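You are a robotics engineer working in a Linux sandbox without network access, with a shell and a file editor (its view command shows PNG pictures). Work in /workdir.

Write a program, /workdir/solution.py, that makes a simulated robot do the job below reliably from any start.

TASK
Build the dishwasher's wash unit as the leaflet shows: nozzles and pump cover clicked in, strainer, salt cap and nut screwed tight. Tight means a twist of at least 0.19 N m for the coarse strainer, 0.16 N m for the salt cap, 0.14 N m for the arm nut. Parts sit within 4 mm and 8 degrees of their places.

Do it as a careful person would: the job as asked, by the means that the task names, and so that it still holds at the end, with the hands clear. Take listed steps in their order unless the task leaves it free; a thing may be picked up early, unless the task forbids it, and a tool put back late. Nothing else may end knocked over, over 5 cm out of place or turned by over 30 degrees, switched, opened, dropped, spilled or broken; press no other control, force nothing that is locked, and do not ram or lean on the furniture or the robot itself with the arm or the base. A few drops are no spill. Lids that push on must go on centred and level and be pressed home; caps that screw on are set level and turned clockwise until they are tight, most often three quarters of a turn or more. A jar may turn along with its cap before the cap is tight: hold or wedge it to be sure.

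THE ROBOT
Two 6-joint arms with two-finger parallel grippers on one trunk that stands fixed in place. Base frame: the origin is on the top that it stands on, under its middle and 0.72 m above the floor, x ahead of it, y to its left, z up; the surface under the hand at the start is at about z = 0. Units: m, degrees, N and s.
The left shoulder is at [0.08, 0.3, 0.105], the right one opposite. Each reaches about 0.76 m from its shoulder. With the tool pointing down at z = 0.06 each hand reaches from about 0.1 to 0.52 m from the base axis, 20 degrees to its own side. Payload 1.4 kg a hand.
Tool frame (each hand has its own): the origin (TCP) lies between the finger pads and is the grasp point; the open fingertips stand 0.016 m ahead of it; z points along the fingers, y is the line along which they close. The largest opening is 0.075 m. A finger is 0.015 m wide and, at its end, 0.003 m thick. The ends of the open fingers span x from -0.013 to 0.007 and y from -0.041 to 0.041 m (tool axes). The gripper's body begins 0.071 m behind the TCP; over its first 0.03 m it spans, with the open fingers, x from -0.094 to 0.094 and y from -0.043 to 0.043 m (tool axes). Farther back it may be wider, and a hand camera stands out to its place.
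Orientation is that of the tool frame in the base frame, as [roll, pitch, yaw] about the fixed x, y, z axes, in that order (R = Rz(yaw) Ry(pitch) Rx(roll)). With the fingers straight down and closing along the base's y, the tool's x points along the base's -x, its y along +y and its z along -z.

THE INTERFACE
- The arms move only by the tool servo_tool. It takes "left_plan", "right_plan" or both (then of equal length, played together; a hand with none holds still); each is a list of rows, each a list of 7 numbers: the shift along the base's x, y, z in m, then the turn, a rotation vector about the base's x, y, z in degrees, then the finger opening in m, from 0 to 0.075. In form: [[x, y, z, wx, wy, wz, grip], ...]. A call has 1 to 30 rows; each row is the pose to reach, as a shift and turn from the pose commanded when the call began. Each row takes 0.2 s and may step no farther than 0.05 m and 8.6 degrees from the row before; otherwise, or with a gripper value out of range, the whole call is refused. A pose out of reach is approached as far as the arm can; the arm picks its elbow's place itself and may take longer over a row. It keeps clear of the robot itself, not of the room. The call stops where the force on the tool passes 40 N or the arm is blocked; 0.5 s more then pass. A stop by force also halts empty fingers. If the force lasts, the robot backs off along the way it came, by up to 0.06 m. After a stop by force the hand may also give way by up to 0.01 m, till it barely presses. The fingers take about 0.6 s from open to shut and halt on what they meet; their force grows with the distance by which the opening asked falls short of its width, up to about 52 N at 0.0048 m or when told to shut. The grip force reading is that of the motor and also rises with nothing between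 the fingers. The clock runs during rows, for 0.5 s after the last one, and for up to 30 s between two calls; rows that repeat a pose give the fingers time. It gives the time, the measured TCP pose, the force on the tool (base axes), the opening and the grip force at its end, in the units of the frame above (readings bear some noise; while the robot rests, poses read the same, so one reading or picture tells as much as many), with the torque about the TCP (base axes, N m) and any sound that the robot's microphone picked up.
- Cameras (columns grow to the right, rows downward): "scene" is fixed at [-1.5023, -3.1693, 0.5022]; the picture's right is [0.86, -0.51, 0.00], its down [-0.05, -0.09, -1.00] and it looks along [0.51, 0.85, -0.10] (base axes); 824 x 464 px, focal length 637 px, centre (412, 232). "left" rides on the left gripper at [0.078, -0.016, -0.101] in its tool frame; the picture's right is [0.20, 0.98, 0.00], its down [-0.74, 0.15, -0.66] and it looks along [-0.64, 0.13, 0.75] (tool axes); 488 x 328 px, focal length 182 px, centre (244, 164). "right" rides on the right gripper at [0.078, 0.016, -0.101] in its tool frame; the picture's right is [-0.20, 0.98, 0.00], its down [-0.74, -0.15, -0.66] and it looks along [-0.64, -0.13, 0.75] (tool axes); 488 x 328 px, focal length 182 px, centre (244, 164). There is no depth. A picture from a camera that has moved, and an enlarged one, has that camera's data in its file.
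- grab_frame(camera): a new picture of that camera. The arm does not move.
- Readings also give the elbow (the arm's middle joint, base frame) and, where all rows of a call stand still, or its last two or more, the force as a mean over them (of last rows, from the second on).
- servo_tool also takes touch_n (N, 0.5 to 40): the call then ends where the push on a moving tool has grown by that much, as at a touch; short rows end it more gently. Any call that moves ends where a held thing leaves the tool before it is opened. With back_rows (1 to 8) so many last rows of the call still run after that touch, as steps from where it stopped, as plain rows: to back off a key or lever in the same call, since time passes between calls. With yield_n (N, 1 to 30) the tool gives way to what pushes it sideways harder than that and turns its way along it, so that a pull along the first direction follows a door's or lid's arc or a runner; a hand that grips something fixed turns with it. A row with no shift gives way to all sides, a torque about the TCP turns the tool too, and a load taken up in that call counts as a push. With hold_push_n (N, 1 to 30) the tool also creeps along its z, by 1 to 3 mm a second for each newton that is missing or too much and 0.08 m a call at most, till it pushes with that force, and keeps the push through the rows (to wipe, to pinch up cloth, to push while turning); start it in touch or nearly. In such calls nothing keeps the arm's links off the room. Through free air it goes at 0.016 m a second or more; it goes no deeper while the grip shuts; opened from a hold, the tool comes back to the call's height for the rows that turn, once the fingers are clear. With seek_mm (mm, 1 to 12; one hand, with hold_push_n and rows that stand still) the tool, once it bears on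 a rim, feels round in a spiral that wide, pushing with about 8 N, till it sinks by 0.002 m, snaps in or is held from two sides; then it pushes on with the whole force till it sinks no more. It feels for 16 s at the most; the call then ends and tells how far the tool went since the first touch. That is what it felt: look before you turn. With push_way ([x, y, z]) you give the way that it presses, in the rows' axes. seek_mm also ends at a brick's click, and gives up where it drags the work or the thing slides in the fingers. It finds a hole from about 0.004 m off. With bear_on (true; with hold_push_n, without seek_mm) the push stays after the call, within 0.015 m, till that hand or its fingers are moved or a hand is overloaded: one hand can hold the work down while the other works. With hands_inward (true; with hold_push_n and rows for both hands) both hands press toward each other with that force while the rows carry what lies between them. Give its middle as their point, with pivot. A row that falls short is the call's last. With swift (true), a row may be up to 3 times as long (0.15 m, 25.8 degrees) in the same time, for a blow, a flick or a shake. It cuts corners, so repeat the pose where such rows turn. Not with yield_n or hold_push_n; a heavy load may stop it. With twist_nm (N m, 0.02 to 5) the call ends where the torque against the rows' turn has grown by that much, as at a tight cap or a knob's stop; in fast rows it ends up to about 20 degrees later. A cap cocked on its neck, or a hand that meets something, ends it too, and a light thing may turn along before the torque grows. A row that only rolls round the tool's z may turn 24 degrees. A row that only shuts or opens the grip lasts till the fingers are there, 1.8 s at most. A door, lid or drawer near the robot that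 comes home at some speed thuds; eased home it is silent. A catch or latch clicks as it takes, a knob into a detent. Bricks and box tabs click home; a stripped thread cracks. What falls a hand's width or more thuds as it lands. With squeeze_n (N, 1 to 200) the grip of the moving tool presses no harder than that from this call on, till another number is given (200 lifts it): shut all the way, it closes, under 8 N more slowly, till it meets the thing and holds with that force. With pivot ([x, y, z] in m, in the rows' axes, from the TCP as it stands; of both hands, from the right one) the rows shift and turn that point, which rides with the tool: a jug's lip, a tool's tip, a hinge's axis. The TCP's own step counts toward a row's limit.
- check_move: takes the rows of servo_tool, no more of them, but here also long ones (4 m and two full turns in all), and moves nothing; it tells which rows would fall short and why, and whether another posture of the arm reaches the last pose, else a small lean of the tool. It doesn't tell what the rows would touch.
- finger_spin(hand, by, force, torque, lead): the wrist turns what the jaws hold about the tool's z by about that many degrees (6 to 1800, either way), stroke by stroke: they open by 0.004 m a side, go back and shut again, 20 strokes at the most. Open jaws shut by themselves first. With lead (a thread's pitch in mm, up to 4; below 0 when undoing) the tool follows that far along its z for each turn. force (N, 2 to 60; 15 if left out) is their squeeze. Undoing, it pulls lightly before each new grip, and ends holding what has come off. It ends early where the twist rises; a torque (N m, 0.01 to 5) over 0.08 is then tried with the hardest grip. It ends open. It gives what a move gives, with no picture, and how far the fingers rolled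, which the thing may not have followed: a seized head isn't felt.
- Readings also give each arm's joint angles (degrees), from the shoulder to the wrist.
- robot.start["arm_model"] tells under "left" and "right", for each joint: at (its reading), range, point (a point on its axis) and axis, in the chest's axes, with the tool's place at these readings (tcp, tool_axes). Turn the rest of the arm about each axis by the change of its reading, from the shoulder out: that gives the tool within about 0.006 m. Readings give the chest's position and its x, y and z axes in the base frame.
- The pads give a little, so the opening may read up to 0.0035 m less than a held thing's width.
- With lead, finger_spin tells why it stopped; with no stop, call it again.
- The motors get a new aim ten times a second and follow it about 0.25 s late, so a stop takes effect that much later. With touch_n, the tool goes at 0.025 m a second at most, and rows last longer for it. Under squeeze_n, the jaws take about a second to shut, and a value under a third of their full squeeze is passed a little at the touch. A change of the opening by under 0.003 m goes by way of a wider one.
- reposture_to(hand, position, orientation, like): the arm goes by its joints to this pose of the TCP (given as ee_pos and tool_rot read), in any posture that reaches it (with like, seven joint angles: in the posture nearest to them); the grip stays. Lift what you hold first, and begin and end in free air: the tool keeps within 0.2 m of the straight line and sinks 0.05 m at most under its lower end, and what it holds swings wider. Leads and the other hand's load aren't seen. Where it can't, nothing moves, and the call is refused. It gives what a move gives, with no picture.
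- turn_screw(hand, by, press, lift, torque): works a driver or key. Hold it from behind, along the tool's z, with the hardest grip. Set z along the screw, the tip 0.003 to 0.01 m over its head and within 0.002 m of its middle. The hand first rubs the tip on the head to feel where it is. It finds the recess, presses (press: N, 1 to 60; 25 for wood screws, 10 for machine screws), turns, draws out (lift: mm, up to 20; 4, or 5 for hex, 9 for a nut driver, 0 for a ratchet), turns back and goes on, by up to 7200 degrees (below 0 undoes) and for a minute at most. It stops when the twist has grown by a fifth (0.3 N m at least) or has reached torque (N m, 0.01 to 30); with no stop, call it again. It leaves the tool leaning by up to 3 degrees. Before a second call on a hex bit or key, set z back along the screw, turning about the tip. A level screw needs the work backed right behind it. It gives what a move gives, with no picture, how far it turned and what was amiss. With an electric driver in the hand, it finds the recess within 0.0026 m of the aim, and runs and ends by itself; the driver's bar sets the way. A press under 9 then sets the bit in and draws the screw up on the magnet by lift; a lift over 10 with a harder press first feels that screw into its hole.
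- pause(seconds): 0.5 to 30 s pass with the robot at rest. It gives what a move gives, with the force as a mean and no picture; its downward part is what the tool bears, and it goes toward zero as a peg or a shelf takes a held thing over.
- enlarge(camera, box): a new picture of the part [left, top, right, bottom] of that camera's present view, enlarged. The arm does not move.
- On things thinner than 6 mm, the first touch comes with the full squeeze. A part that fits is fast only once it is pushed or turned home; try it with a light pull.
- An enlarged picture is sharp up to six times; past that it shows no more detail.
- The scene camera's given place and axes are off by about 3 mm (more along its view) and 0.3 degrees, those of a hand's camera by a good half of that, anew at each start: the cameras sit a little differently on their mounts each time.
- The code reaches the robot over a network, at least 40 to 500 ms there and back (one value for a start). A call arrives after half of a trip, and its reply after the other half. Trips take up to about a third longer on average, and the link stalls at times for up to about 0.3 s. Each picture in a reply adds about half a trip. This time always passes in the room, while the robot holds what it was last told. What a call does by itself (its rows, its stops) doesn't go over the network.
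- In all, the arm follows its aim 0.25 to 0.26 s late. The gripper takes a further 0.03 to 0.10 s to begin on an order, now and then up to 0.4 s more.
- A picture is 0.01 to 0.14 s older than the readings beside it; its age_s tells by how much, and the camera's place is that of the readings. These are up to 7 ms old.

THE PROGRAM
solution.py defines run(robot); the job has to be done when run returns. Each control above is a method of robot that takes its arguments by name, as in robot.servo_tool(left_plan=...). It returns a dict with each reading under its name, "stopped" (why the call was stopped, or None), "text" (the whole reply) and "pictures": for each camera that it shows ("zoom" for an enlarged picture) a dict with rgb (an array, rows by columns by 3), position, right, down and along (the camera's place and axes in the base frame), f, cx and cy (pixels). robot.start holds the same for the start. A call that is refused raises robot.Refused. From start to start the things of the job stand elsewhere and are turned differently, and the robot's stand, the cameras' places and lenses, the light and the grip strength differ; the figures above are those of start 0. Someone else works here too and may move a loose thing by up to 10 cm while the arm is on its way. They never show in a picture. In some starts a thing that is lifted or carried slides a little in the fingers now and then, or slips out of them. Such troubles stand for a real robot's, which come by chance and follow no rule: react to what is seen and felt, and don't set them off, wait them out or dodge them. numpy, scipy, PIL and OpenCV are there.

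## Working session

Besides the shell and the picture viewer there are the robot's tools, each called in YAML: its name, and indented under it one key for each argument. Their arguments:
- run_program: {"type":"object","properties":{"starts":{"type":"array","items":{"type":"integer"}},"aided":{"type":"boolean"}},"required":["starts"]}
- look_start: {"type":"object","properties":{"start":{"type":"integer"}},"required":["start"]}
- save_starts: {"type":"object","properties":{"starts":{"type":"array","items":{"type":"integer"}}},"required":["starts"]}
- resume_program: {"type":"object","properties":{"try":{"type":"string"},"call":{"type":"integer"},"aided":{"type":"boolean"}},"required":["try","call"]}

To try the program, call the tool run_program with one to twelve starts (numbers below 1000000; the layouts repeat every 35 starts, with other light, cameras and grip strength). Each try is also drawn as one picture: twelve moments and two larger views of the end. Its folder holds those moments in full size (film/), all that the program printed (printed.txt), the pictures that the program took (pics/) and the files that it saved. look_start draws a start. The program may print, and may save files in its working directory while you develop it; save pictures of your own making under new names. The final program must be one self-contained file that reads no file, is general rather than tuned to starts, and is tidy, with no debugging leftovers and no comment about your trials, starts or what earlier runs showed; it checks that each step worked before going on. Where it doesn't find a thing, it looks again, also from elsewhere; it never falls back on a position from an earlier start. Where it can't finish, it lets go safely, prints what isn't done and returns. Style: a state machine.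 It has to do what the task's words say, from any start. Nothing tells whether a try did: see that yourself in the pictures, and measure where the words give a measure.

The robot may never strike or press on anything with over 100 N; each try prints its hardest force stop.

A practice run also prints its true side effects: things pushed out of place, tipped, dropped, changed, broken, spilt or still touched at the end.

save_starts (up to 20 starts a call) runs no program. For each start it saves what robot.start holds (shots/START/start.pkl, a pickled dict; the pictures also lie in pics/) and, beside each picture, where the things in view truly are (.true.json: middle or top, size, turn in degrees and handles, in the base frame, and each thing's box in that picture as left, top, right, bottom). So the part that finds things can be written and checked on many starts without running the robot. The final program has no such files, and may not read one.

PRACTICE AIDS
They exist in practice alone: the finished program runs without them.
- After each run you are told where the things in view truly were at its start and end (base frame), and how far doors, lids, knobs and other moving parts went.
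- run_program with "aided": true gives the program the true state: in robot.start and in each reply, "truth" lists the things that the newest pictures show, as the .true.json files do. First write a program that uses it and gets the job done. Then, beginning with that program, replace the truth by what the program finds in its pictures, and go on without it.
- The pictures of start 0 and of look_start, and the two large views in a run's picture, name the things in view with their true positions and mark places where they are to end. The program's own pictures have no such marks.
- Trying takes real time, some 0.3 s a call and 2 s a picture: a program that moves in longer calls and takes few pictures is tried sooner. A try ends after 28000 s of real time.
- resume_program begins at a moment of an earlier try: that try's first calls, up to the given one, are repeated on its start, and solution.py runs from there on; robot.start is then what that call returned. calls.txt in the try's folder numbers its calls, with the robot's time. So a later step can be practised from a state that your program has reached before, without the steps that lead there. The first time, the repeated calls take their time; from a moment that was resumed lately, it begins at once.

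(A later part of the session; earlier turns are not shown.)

run_program:
  starts: [0,1,2,3,4,5,6,7,8,9,10,11]
  aided: true

```text
start 0: the program ran to its end; ended at 18 s after 18 calls; force stops 0; side effects: none; picture: runs/009_start0/film.png
truly, at the start (base frame, m): sump plate middle [0.338, 0.007, 0.062], turned -87.0 degrees; pump impeller middle [0.402, 0.412, 0.019], turned -127.0 degrees; mesh sleeve middle [0.572, 0.288, 0.02], turned 169.0 degrees; arm pillar middle [0.369, 0.237, 0.039], turned 144.0 degrees; bearing ring middle [0.383, -0.307, 0.02], turned -91.0 degrees; wash arm middle [0.501, -0.012, 0.019], turned -85.0 degrees; thrust washer middle [0.382, -0.397, 0.018], turned -91.0 degrees; pump cover middle [0.343, 0.328, 0.025], turned 146.0 degrees; salt cap middle [0.476, 0.361, 0.019], turned 24.0 degrees; arm nut middle [0.524, -0.405, 0.011], turned 95.0 degrees; spray nozzle middle [0.362, -0.25, 0.011], turned 36.0 degrees; spray nozzle middle [0.356, -0.197, 0.011], turned 151.0 degrees; drive nozzle middle [0.42, -0.27, 0.019], turned -5.0 degrees; drive nozzle middle [0.57, -0.325, 0.011], turned 67.0 degrees; sump board middle [0.391, 0.3, 0.012], turned -90.0 degrees; nozzle board middle [0.362, -0.352, 0.01], turned -91.0 degrees
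truly, at the end (base frame, m): sump plate middle [0.338, 0.007, 0.062], turned -87.0 degrees; pump impeller middle [0.402, 0.412, 0.019], turned -127.0 degrees; mesh sleeve middle [0.572, 0.288, 0.02], turned 169.0 degrees; arm pillar middle [0.369, 0.237, 0.039], turned 144.0 degrees; bearing ring middle [0.383, -0.307, 0.02], turned -91.0 degrees; wash arm middle [0.501, -0.012, 0.019], turned -85.0 degrees; thrust washer middle [0.382, -0.397, 0.018], turned -91.0 degrees; pump cover middle [0.343, 0.328, 0.025], turned 146.0 degrees; salt cap middle [0.476, 0.361, 0.019], turned 24.0 degrees; arm nut middle [0.524, -0.405, 0.011], turned 95.0 degrees; spray nozzle middle [0.362, -0.25, 0.011], turned 36.0 degrees; spray nozzle middle [0.356, -0.197, 0.011], turned 151.0 degrees; spray nozzle middle [0.232, -0.228, 0.011], turned 104.0 degrees; drive nozzle middle [0.42, -0.27, 0.019], turned -5.0 degrees; spray nozzle middle [0.232, -0.188, 0.011], turned 123.0 degrees; drive nozzle middle [0.57, -0.325, 0.011], turned 67.0 degrees

start 1: the program ran to its end; ended at 18 s after 18 calls; force stops 0; side effects: none; picture: runs/009_start1/film.png
truly, at the start (base frame, m): sump plate middle [0.248, -0.18, 0.062], turned 92.0 degrees; check valve middle [0.361, 0.254, 0.023], turned 83.0 degrees; pump impeller middle [0.326, 0.197, 0.022], turned 45.0 degrees; mesh sleeve middle [0.471, 0.263, 0.028], turned 95.0 degrees; arm pillar middle [0.209, 0.099, 0.024], turned -84.0 degrees; bearing ring middle [0.4, -0.39, 0.02], turned -90.0 degrees; wash arm middle [0.455, -0.12, 0.019], turned -85.0 degrees; thrust washer middle [0.4, -0.48, 0.018], turned -90.0 degrees; pump cover middle [0.419, 0.363, 0.017], turned 97.0 degrees; salt cap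 middle [0.157, 0.109, 0.011], turned 68.0 degrees; arm nut middle [0.315, -0.589, 0.011], turned -147.0 degrees; spray nozzle middle [0.371, -0.44, 0.015], turned 89.0 degrees; drive nozzle middle [0.483, -0.468, 0.019], turned -148.0 degrees; spray nozzle middle [0.382, -0.26, 0.011], turned 88.0 degrees; spray nozzle middle [0.451, -0.458, 0.019], turned -175.0 degrees; spray nozzle middle [0.492, -0.365, 0.019], turned 144.0 degrees
truly, at the end (base frame, m): sump plate middle [0.248, -0.18, 0.062], turned 92.0 degrees; check valve middle [0.361, 0.254, 0.023], turned 83.0 degrees; pump impeller middle [0.326, 0.197, 0.022], turned 45.0 degrees; mesh sleeve middle [0.471, 0.263, 0.028], turned 95.0 degrees; arm pillar middle [0.209, 0.099, 0.024], turned -84.0 degrees; bearing ring middle [0.4, -0.39, 0.02], turned -90.0 degrees; wash arm middle [0.455, -0.12, 0.019], turned -85.0 degrees; thrust washer middle [0.4, -0.48, 0.018], turned -90.0 degrees; pump cover middle [0.419, 0.363, 0.017], turned 97.0 degrees; coarse strainer middle [0.582, 0.2, 0.03], turned 74.0 degrees; salt cap middle [0.157, 0.109, 0.011], turned 68.0 degrees; arm nut middle [0.315, -0.589, 0.011], turned -147.0 degrees; spray nozzle middle [0.541, -0.466, 0.011], turned 133.0 degrees; spray nozzle middle [0.371, -0.44, 0.015], turned 89.0 degrees; drive nozzle middle [0.483, -0.468, 0.019], turned -148.0 degrees; spray nozzle middle [0.382, -0.26, 0.011], turned 88.0 degrees

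start 2: the program ran to its end; ended at 13 s after 18 calls; force stops 0; side effects: none; picture: runs/009_start2/film.png
truly, at the start (base frame, m): sump plate middle [0.235, 0.007, 0.062], turned -156.0 degrees; mesh sleeve middle [0.461, 0.459, 0.02], turned -70.0 degrees; arm pillar middle [0.333, 0.333, 0.039], turned 95.0 degrees; bearing ring middle [0.467, -0.317, 0.02], turned -88.0 degrees; wash arm middle [0.495, -0.02, 0.019], turned -87.0 degrees; thrust washer middle [0.47, -0.407, 0.018], turned -88.0 degrees; pump cover middle [0.497, 0.271, 0.025], turned 76.0 degrees; coarse strainer middle [0.426, 0.37, 0.038], turned -13.0 degrees; salt cap middle [0.312, 0.494, 0.011], turned -32.0 degrees; arm nut middle [0.584, -0.372, 0.016], turned -180.0 degrees; spray nozzle middle [0.409, -0.466, 0.011], turned 63.0 degrees; drive nozzle middle [0.309, -0.278, 0.011], turned -68.0 degrees; spray nozzle middle [0.292, -0.468, 0.011], turned -91.0 degrees; drive nozzle middle [0.484, -0.259, 0.011], turned -131.0 degrees; sump board middle [0.38, 0.285, 0.012], turned -90.0 degrees; nozzle board middle [0.448, -0.363, 0.01], turned -88.0 degrees
truly, at the end (base frame, m): sump plate middle [0.235, 0.007, 0.062], turned -156.0 degrees; mesh sleeve middle [0.461, 0.459, 0.02], turned -70.0 degrees; arm pillar middle [0.333, 0.333, 0.039], turned 95.0 degrees; bearing ring middle [0.467, -0.317, 0.02], turned -88.0 degrees; wash arm middle [0.495, -0.02, 0.019], turned -87.0 degrees; thrust washer middle [0.47, -0.407, 0.018], turned -88.0 degrees; pump cover middle [0.497, 0.271, 0.025], turned 76.0 degrees; coarse strainer middle [0.426, 0.37, 0.038], turned -13.0 degrees; salt cap middle [0.312, 0.494, 0.011], turned -32.0 degrees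; arm nut middle [0.584, -0.372, 0.016], turned -180.0 degrees; spray nozzle middle [0.541, -0.435, 0.019], turned -41.0 degrees; spray nozzle middle [0.409, -0.466, 0.011], turned 63.0 degrees; drive nozzle middle [0.309, -0.278, 0.011], turned -68.0 degrees; spray nozzle middle [0.289, -0.204, 0.011], turned 156.0 degrees; drive nozzle middle [0.484, -0.259, 0.011], turned -131.0 degrees; sump board middle [0.38, 0.285, 0.012], turned -90.0 degrees

start 3: the program ran to its end; ended at 16 s after 18 calls; force stops 0; side effects: none; picture: runs/009_start3/film.png
truly, at the start (base frame, m): sump plate middle [0.34, 0.17, 0.062], turned -90.0 degrees; arm pillar middle [0.198, 0.604, 0.031], turned 160.0 degrees; bearing ring middle [0.4, -0.09, 0.02], turned -90.0 degrees; wash arm middle [0.482, 0.164, 0.019], turned -94.0 degrees; thrust washer middle [0.4, -0.18, 0.018], turned -90.0 degrees; coarse strainer middle [0.338, 0.585, 0.038], turned -73.0 degrees; salt cap middle [0.321, 0.372, 0.017], turned -107.0 degrees; spray nozzle middle [0.31, -0.286, 0.008], turned 19.0 degrees; spray nozzle middle [0.36, -0.254, 0.007], turned -85.0 degrees; spray nozzle middle [0.452, -0.067, 0.019], turned 76.0 degrees; drive nozzle middle [0.497, -0.087, 0.019], turned -34.0 degrees; tall hoop middle [0.3, -0.39, 0.064], turned -90.0 degrees; cutlery holder middle [0.43, -0.435, 0.051], turned 0.0 degrees; low hoop middle [0.3, -0.424, 0.048], turned -90.0 degrees; arm rest middle [0.482, 0.164, 0.006], turned -94.0 degrees; low hoop middle [0.3, -0.458, 0.048], turned -90.0 degrees
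truly, at the end (base frame, m): sump plate middle [0.34, 0.17, 0.062], turned -90.0 degrees; arm pillar middle [0.198, 0.604, 0.031], turned 160.0 degrees; bearing ring middle [0.4, -0.09, 0.02], turned -90.0 degrees; wash arm middle [0.482, 0.164, 0.019], turned -94.0 degrees; thrust washer middle [0.4, -0.18, 0.018], turned -90.0 degrees; pump cover middle [0.574, 0.484, 0.017], turned -44.0 degrees; coarse strainer middle [0.338, 0.585, 0.038], turned -73.0 degrees; salt cap middle [0.321, 0.372, 0.017], turned -107.0 degrees; arm nut middle [0.381, -0.008, 0.011], turned 39.0 degrees; spray nozzle middle [0.31, -0.286, 0.008], turned 19.0 degrees; spray nozzle middle [0.247, -0.051, 0.011], turned -15.0 degrees; spray nozzle middle [0.36, -0.254, 0.007], turned -85.0 degrees; drive nozzle middle [0.493, -0.206, 0.019], turned -5.0 degrees; spray nozzle middle [0.452, -0.067, 0.019], turned 76.0 degrees; spray nozzle middle [0.359, -0.027, 0.007], turned 141.0 degrees; drive nozzle middle [0.497, -0.087, 0.019], turned -34.0 degrees

start 4: the program ran to its end; ended at 14 s after 18 calls; force stops 0; side effects: none; picture: runs/009_start4/film.png
truly, at the start (base frame, m): sump plate middle [0.339, 0.062, 0.062], turned -90.0 degrees; mesh sleeve middle [0.413, 0.402, 0.028], turned -2.0 degrees; arm pillar middle [0.389, 0.235, 0.031], turned -104.0 degrees; bearing ring middle [0.4, -0.19, 0.02], turned -90.0 degrees; wash arm middle [0.495, 0.07, 0.019], turned -90.0 degrees; thrust washer middle [0.4, -0.28, 0.018], turned -90.0 degrees; pump cover middle [0.357, 0.554, 0.017], turned 155.0 degrees; coarse strainer middle [0.479, 0.506, 0.034], turned -73.0 degrees; salt cap middle [0.463, 0.326, 0.019], turned 8.0 degrees; spray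 nozzle middle [0.446, -0.116, 0.011], turned -16.0 degrees; spray nozzle middle [0.545, -0.061, 0.011], turned -101.0 degrees; spray nozzle middle [0.517, -0.254, 0.011], turned 129.0 degrees; spray nozzle middle [0.565, -0.247, 0.011], turned -40.0 degrees; nozzle board middle [0.38, -0.235, 0.01], turned -90.0 degrees; sump board middle [0.38, 0.385, 0.012], turned -90.0 degrees; tall hoop middle [0.3, -0.49, 0.064], turned -90.0 degrees
truly, at the end (base frame, m): sump plate middle [0.339, 0.062, 0.062], turned -90.0 degrees; check valve middle [0.552, 0.458, 0.015], turned -126.0 degrees; mesh sleeve middle [0.413, 0.402, 0.028], turned -2.0 degrees; arm pillar middle [0.389, 0.235, 0.031], turned -104.0 degrees; bearing ring middle [0.4, -0.19, 0.02], turned -90.0 degrees; wash arm middle [0.495, 0.07, 0.019], turned -90.0 degrees; thrust washer middle [0.4, -0.28, 0.018], turned -90.0 degrees; pump cover middle [0.357, 0.554, 0.017], turned 155.0 degrees; coarse strainer middle [0.479, 0.506, 0.034], turned -73.0 degrees; salt cap middle [0.463, 0.326, 0.019], turned 8.0 degrees; spray nozzle middle [0.446, -0.116, 0.011], turned -16.0 degrees; spray nozzle middle [0.545, -0.061, 0.011], turned -101.0 degrees; drive nozzle middle [0.226, -0.129, 0.007], turned 49.0 degrees; spray nozzle middle [0.238, -0.207, 0.011], turned -54.0 degrees; spray nozzle middle [0.517, -0.254, 0.011], turned 129.0 degrees; spray nozzle middle [0.565, -0.247, 0.011], turned -40.0 degrees

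start 5: the program ran to its end; ended at 16 s after 18 calls; force stops 0; side effects: none; picture: runs/009_start5/film.png
truly, at the start (base frame, m): sump plate middle [0.292, -0.129, 0.062], turned 89.0 degrees; pump impeller middle [0.385, 0.258, 0.022], turned -98.0 degrees; mesh sleeve middle [0.492, 0.331, 0.02], turned -111.0 degrees; arm pillar middle [0.083, 0.083, 0.031], turned 91.0 degrees; bearing ring middle [0.4, -0.39, 0.02], turned -90.0 degrees; wash arm middle [0.504, -0.123, 0.019], turned -88.0 degrees; thrust washer middle [0.4, -0.48, 0.018], turned -90.0 degrees; pump cover middle [0.324, 0.391, 0.017], turned 65.0 degrees; coarse strainer middle [0.272, 0.208, 0.038], turned 37.0 degrees; salt cap middle [0.553, 0.16, 0.011], turned -115.0 degrees; arm nut middle [0.198, -0.609, 0.011], turned 19.0 degrees; spray nozzle middle [0.514, -0.458, 0.011], turned 51.0 degrees; spray nozzle middle [0.457, -0.367, 0.019], turned 175.0 degrees; spray nozzle middle [0.365, -0.297, 0.011], turned 137.0 degrees; spray nozzle middle [0.387, -0.567, 0.011], turned -66.0 degrees; drive nozzle middle [0.531, -0.506, 0.011], turned -40.0 degrees
truly, at the end (base frame, m): sump plate middle [0.292, -0.129, 0.062], turned 89.0 degrees; pump impeller middle [0.385, 0.258, 0.022], turned -98.0 degrees; mesh sleeve middle [0.492, 0.331, 0.02], turned -111.0 degrees; arm pillar middle [0.083, 0.083, 0.031], turned 91.0 degrees; bearing ring middle [0.4, -0.39, 0.02], turned -90.0 degrees; wash arm middle [0.504, -0.123, 0.019], turned -88.0 degrees; thrust washer middle [0.4, -0.48, 0.018], turned -90.0 degrees; pump cover middle [0.324, 0.391, 0.017], turned 65.0 degrees; coarse strainer middle [0.272, 0.208, 0.038], turned 37.0 degrees;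 salt cap middle [0.553, 0.16, 0.011], turned -115.0 degrees; arm nut middle [0.198, -0.609, 0.011], turned 19.0 degrees; spray nozzle middle [0.537, -0.42, 0.011], turned 134.0 degrees; spray nozzle middle [0.514, -0.458, 0.011], turned 51.0 degrees; spray nozzle middle [0.457, -0.367, 0.019], turned 175.0 degrees; spray nozzle middle [0.365, -0.297, 0.011], turned 137.0 degrees; spray nozzle middle [0.387, -0.567, 0.011], turned -66.0 degrees

start 6: the program ran to its end; ended at 16 s after 18 calls; force stops 0; side effects: none; picture: runs/009_start6/film.png
truly, at the start (base frame, m): sump plate middle [0.243, 0.108, 0.062], turned 19.0 degrees; mesh sleeve middle [0.544, 0.559, 0.02], turned 124.0 degrees; arm pillar middle [0.552, 0.282, 0.014], turned 84.0 degrees; bearing ring middle [0.41, -0.179, 0.02], turned -87.0 degrees; wash arm middle [0.498, 0.084, 0.019], turned 86.0 degrees; thrust washer middle [0.414, -0.268, 0.018], turned -87.0 degrees; coarse strainer middle [0.351, 0.512, 0.033], turned 63.0 degrees; salt cap middle [0.444, 0.434, 0.019], turned 119.0 degrees; spray nozzle middle [0.394, -0.133, 0.019], turned 80.0 degrees; spray nozzle middle [0.421, -0.308, 0.019], turned 124.0 degrees; drive nozzle middle [0.495, -0.255, 0.019], turned 34.0 degrees; spray nozzle middle [0.465, -0.354, 0.011], turned 136.0 degrees; spray nozzle middle [0.5, -0.168, 0.019], turned 133.0 degrees; drive nozzle middle [0.341, -0.374, 0.011], turned -50.0 degrees; nozzle board middle [0.392, -0.224, 0.01], turned -87.0 degrees; sump board middle [0.38, 0.385, 0.012], turned -90.0 degrees
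truly, at the end (base frame, m): sump plate middle [0.243, 0.108, 0.062], turned 19.0 degrees; check valve middle [0.533, 0.428, 0.015], turned 87.0 degrees; mesh sleeve middle [0.544, 0.559, 0.02], turned 124.0 degrees; arm pillar middle [0.552, 0.282, 0.014], turned 84.0 degrees; bearing ring middle [0.41, -0.179, 0.02], turned -87.0 degrees; wash arm middle [0.498, 0.084, 0.019], turned 86.0 degrees; thrust washer middle [0.414, -0.268, 0.018], turned -87.0 degrees; coarse strainer middle [0.351, 0.512, 0.033], turned 63.0 degrees; salt cap middle [0.444, 0.434, 0.019], turned 119.0 degrees; spray nozzle middle [0.394, -0.133, 0.019], turned 80.0 degrees; spray nozzle middle [0.421, -0.308, 0.019], turned 124.0 degrees; drive nozzle middle [0.495, -0.255, 0.019], turned 34.0 degrees; spray nozzle middle [0.465, -0.354, 0.011], turned 136.0 degrees; spray nozzle middle [0.5, -0.168, 0.019], turned 133.0 degrees; drive nozzle middle [0.341, -0.374, 0.011], turned -50.0 degrees; nozzle board middle [0.392, -0.224, 0.01], turned -87.0 degrees

start 7: the program ran to its end; ended at 16 s after 18 calls; force stops 0; side effects: none; picture: runs/009_start7/film.png
truly, at the start (base frame, m): sump plate middle [0.268, 0.069, 0.062], turned -25.0 degrees; check valve middle [0.443, 0.283, 0.023], turned -16.0 degrees; pump impeller middle [0.525, 0.276, 0.014], turned 166.0 degrees; mesh sleeve middle [0.373, 0.383, 0.028], turned 12.0 degrees; arm pillar middle [0.564, 0.412, 0.031], turned 92.0 degrees; bearing ring middle [0.43, -0.253, 0.02], turned -89.0 degrees; wash arm middle [0.499, -0.004, 0.019], turned -90.0 degrees; thrust washer middle [0.432, -0.343, 0.018], turned -89.0 degrees; pump cover middle [0.293, 0.372, 0.025], turned -81.0 degrees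; coarse strainer middle [0.387, 0.522, 0.03], turned -111.0 degrees; salt cap middle [0.514, 0.349, 0.017], turned 174.0 degrees; arm nut middle [0.263, -0.458, 0.011], turned -50.0 degrees; spray nozzle middle [0.462, -0.302, 0.019], turned -93.0 degrees; spray nozzle middle [0.54, -0.314, 0.011], turned 123.0 degrees; spray nozzle middle [0.516, -0.354, 0.019], turned -52.0 degrees; drive nozzle middle [0.427, -0.383, 0.019], turned 97.0 degrees
truly, at the end (base frame, m): sump plate middle [0.268, 0.069, 0.062], turned -25.0 degrees; check valve middle [0.443, 0.283, 0.023], turned -16.0 degrees; pump impeller middle [0.525, 0.276, 0.014], turned 166.0 degrees; mesh sleeve middle [0.373, 0.383, 0.028], turned 12.0 degrees; arm pillar middle [0.564, 0.412, 0.031], turned 92.0 degrees; bearing ring middle [0.43, -0.253, 0.02], turned -89.0 degrees; wash arm middle [0.499, -0.004, 0.019], turned -90.0 degrees; thrust washer middle [0.432, -0.343, 0.018], turned -89.0 degrees; pump cover middle [0.293, 0.372, 0.025], turned -81.0 degrees; coarse strainer middle [0.387, 0.522, 0.03], turned -111.0 degrees; salt cap middle [0.514, 0.349, 0.017], turned 174.0 degrees; arm nut middle [0.263, -0.458, 0.011], turned -50.0 degrees; spray nozzle middle [0.462, -0.302, 0.019], turned -93.0 degrees; spray nozzle middle [0.54, -0.314, 0.011], turned 123.0 degrees; spray nozzle middle [0.272, -0.253, 0.011], turned 138.0 degrees; drive nozzle middle [0.543, -0.231, 0.011], turned -146.0 degrees

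start 8: the program ran to its end; ended at 17 s after 18 calls; force stops 0; side effects: none; picture: runs/009_start8/film.png
truly, at the start (base frame, m): sump plate middle [0.215, -0.044, 0.062], turned -169.0 degrees; pump impeller middle [0.43, 0.065, 0.014], turned 21.0 degrees; mesh sleeve middle [0.578, 0.348, 0.02], turned -16.0 degrees; arm pillar middle [0.316, 0.12, 0.031], turned -140.0 degrees; bearing ring middle [0.405, -0.285, 0.02], turned -88.0 degrees; wash arm middle [0.51, -0.017, 0.019], turned -88.0 degrees; thrust washer middle [0.408, -0.375, 0.018], turned -88.0 degrees; pump cover middle [0.375, 0.207, 0.025], turned -43.0 degrees; coarse strainer middle [0.191, 0.338, 0.03], turned 6.0 degrees; salt cap middle [0.374, 0.413, 0.015], turned -130.0 degrees; arm nut middle [0.148, -0.484, 0.011], turned 71.0 degrees; spray nozzle middle [0.554, -0.27, 0.011], turned 33.0 degrees; spray nozzle middle [0.43, -0.443, 0.011], turned 96.0 degrees; drive nozzle middle [0.441, -0.242, 0.019], turned -38.0 degrees; drive nozzle middle [0.429, -0.034, 0.011], turned -76.0 degrees; sump board middle [0.38, 0.285, 0.012], turned -90.0 degrees
truly, at the end (base frame, m): sump plate middle [0.215, -0.044, 0.062], turned -169.0 degrees; pump impeller middle [0.43, 0.065, 0.014], turned 21.0 degrees; mesh sleeve middle [0.578, 0.348, 0.02], turned -16.0 degrees; arm pillar middle [0.316, 0.12, 0.031], turned -140.0 degrees; bearing ring middle [0.405, -0.285, 0.02], turned -88.0 degrees; wash arm middle [0.51, -0.017, 0.019], turned -88.0 degrees; thrust washer middle [0.408, -0.375, 0.018], turned -88.0 degrees; pump cover middle [0.375, 0.207, 0.025], turned -43.0 degrees; coarse strainer middle [0.191, 0.338, 0.03], turned 6.0 degrees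; salt cap middle [0.374, 0.413, 0.015], turned -130.0 degrees; arm nut middle [0.148, -0.484, 0.011], turned 71.0 degrees; spray nozzle middle [0.554, -0.27, 0.011], turned 33.0 degrees; spray nozzle middle [0.43, -0.443, 0.011], turned 96.0 degrees; drive nozzle middle [0.441, -0.242, 0.019], turned -38.0 degrees; spray nozzle middle [0.246, -0.193, 0.011], turned -26.0 degrees; drive nozzle middle [0.429, -0.034, 0.011], turned -76.0 degrees

start 9: the program ran to its end; ended at 21 s after 18 calls; force stops 0; side effects: none; picture: runs/009_start9/film.png
truly, at the start (base frame, m): sump plate middle [0.299, 0.052, 0.062], turned -4.0 degrees; pump impeller middle [0.448, 0.338, 0.022], turned -122.0 degrees; mesh sleeve middle [0.525, 0.19, 0.024], turned -88.0 degrees; arm pillar middle [0.218, 0.338, 0.014], turned -89.0 degrees; bearing ring middle [0.4, -0.29, 0.02], turned -90.0 degrees; wash arm middle [0.495, -0.03, 0.019], turned -90.0 degrees; thrust washer middle [0.4, -0.38, 0.018], turned -90.0 degrees; pump cover middle [0.354, 0.493, 0.017], turned 170.0 degrees; coarse strainer middle [0.57, 0.431, 0.03], turned -118.0 degrees; arm nut middle [0.431, -0.514, 0.011], turned 126.0 degrees; spray nozzle middle [0.459, -0.443, 0.011], turned -58.0 degrees; drive nozzle middle [0.439, -0.248, 0.019], turned 142.0 degrees; spray nozzle middle [0.428, -0.34, 0.019], turned -49.0 degrees; drive nozzle middle [0.295, -0.492, 0.011], turned -108.0 degrees; sump board middle [0.38, 0.285, 0.012], turned -90.0 degrees; nozzle board middle [0.38, -0.334, 0.01], turned -90.0 degrees
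truly, at the end (base frame, m): sump plate middle [0.299, 0.052, 0.062], turned -4.0 degrees; pump impeller middle [0.448, 0.338, 0.022], turned -122.0 degrees; mesh sleeve middle [0.525, 0.19, 0.024], turned -88.0 degrees; arm pillar middle [0.218, 0.338, 0.014], turned -89.0 degrees; bearing ring middle [0.4, -0.29, 0.02], turned -90.0 degrees; wash arm middle [0.495, -0.03, 0.019], turned -90.0 degrees; thrust washer middle [0.4, -0.38, 0.018], turned -90.0 degrees; pump cover middle [0.354, 0.493, 0.017], turned 170.0 degrees; coarse strainer middle [0.57, 0.431, 0.03], turned -118.0 degrees; arm nut middle [0.431, -0.514, 0.011], turned 126.0 degrees; spray nozzle middle [0.312, -0.2, 0.011], turned 0.0 degrees; spray nozzle middle [0.459, -0.443, 0.011], turned -58.0 degrees; drive nozzle middle [0.439, -0.248, 0.019], turned 142.0 degrees; spray nozzle middle [0.428, -0.34, 0.019], turned -49.0 degrees; nozzle board middle [0.38, -0.334, 0.01], turned -90.0 degrees; sump board middle [0.38, 0.285, 0.012], turned -90.0 degrees

start 10: the program ran to its end; ended at 14 s after 18 calls; force stops 0; side effects: none; picture: runs/009_start10/film.png
truly, at the start (base frame, m): sump plate middle [0.307, 0.181, 0.062], turned 175.0 degrees; pump impeller middle [0.43, 0.382, 0.022], turned 28.0 degrees; mesh sleeve middle [0.55, 0.623, 0.02], turned -155.0 degrees; bearing ring middle [0.4, -0.09, 0.02], turned -90.0 degrees; wash arm middle [0.495, 0.17, 0.019], turned -90.0 degrees; thrust washer middle [0.4, -0.18, 0.018], turned -90.0 degrees; coarse strainer middle [0.402, 0.661, 0.03], turned -171.0 degrees; arm nut middle [0.496, -0.188, 0.019], turned -146.0 degrees; spray nozzle middle [0.398, -0.265, 0.011], turned 173.0 degrees; drive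 nozzle middle [0.473, -0.25, 0.011], turned 113.0 degrees; spray nozzle middle [0.439, -0.119, 0.019], turned -28.0 degrees; tall hoop middle [0.3, -0.39, 0.064], turned -90.0 degrees; cutlery holder middle [0.43, -0.435, 0.051], turned 0.0 degrees; low hoop middle [0.3, -0.424, 0.048], turned -90.0 degrees; arm rest middle [0.495, 0.17, 0.006], turned -90.0 degrees; low hoop middle [0.3, -0.458, 0.048], turned -90.0 degrees
truly, at the end (base frame, m): sump plate middle [0.307, 0.181, 0.062], turned 175.0 degrees; pump impeller middle [0.43, 0.382, 0.022], turned 28.0 degrees; arm pillar middle [0.504, 0.419, 0.039], turned 91.0 degrees; bearing ring middle [0.4, -0.09, 0.02], turned -90.0 degrees; wash arm middle [0.495, 0.17, 0.019], turned -90.0 degrees; thrust washer middle [0.4, -0.18, 0.018], turned -90.0 degrees; coarse strainer middle [0.402, 0.661, 0.03], turned -171.0 degrees; arm nut middle [0.496, -0.188, 0.019], turned -146.0 degrees; spray nozzle middle [0.398, -0.265, 0.011], turned 173.0 degrees; spray nozzle middle [0.308, 0.048, 0.011], turned -32.0 degrees; drive nozzle middle [0.473, -0.25, 0.011], turned 113.0 degrees; spray nozzle middle [0.331, -0.033, 0.011], turned 33.0 degrees; spray nozzle middle [0.235, -0.182, 0.011], turned 72.0 degrees; spray nozzle middle [0.439, -0.119, 0.019], turned -28.0 degrees; drive nozzle middle [0.29, -0.283, 0.011], turned 80.0 degrees; tall hoop middle [0.3, -0.39, 0.064], turned -90.0 degrees

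start 11: the program ran to its end; ended at 20 s after 18 calls; force stops 0; side effects: none; picture: runs/009_start11/film.png
truly, at the start (base frame, m): sump plate middle [0.28, -0.041, 0.062], turned -91.0 degrees; check valve middle [0.311, 0.364, 0.023], turned 161.0 degrees; mesh sleeve middle [0.242, 0.323, 0.028], turned 152.0 degrees; arm pillar middle [0.532, 0.266, 0.031], turned 56.0 degrees; bearing ring middle [0.35, -0.29, 0.02], turned -90.0 degrees; wash arm middle [0.445, -0.03, 0.019], turned -90.0 degrees; thrust washer middle [0.35, -0.38, 0.018], turned -90.0 degrees; pump cover middle [0.125, 0.079, 0.017], turned 41.0 degrees; coarse strainer middle [0.433, 0.364, 0.038], turned -177.0 degrees; salt cap middle [0.381, 0.281, 0.019], turned 147.0 degrees; arm nut middle [0.138, -0.386, 0.011], turned 88.0 degrees; drive nozzle middle [0.467, -0.295, 0.011], turned 9.0 degrees; spray nozzle middle [0.321, -0.481, 0.011], turned -30.0 degrees; spray nozzle middle [0.516, -0.341, 0.011], turned -54.0 degrees; sump board middle [0.339, 0.276, 0.012], turned -88.0 degrees; nozzle board middle [0.33, -0.335, 0.01], turned -90.0 degrees
truly, at the end (base frame, m): sump plate middle [0.28, -0.041, 0.062], turned -91.0 degrees; check valve middle [0.311, 0.364, 0.023], turned 161.0 degrees; mesh sleeve middle [0.242, 0.323, 0.028], turned 152.0 degrees; arm pillar middle [0.532, 0.266, 0.031], turned 56.0 degrees; bearing ring middle [0.35, -0.29, 0.02], turned -90.0 degrees; wash arm middle [0.445, -0.03, 0.019], turned -90.0 degrees; thrust washer middle [0.35, -0.38, 0.018], turned -90.0 degrees; pump cover middle [0.125, 0.079, 0.017], turned 41.0 degrees; coarse strainer middle [0.433, 0.364, 0.038], turned -177.0 degrees; salt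 cap middle [0.381, 0.281, 0.019], turned 147.0 degrees; arm nut middle [0.138, -0.386, 0.011], turned 88.0 degrees; drive nozzle middle [0.467, -0.295, 0.011], turned 9.0 degrees; spray nozzle middle [0.516, -0.341, 0.011], turned -54.0 degrees; drive nozzle middle [0.263, -0.2, 0.011], turned -89.0 degrees; sump board middle [0.339, 0.276, 0.012], turned -88.0 degrees; nozzle board middle [0.33, -0.335, 0.01], turned -90.0 degrees
```

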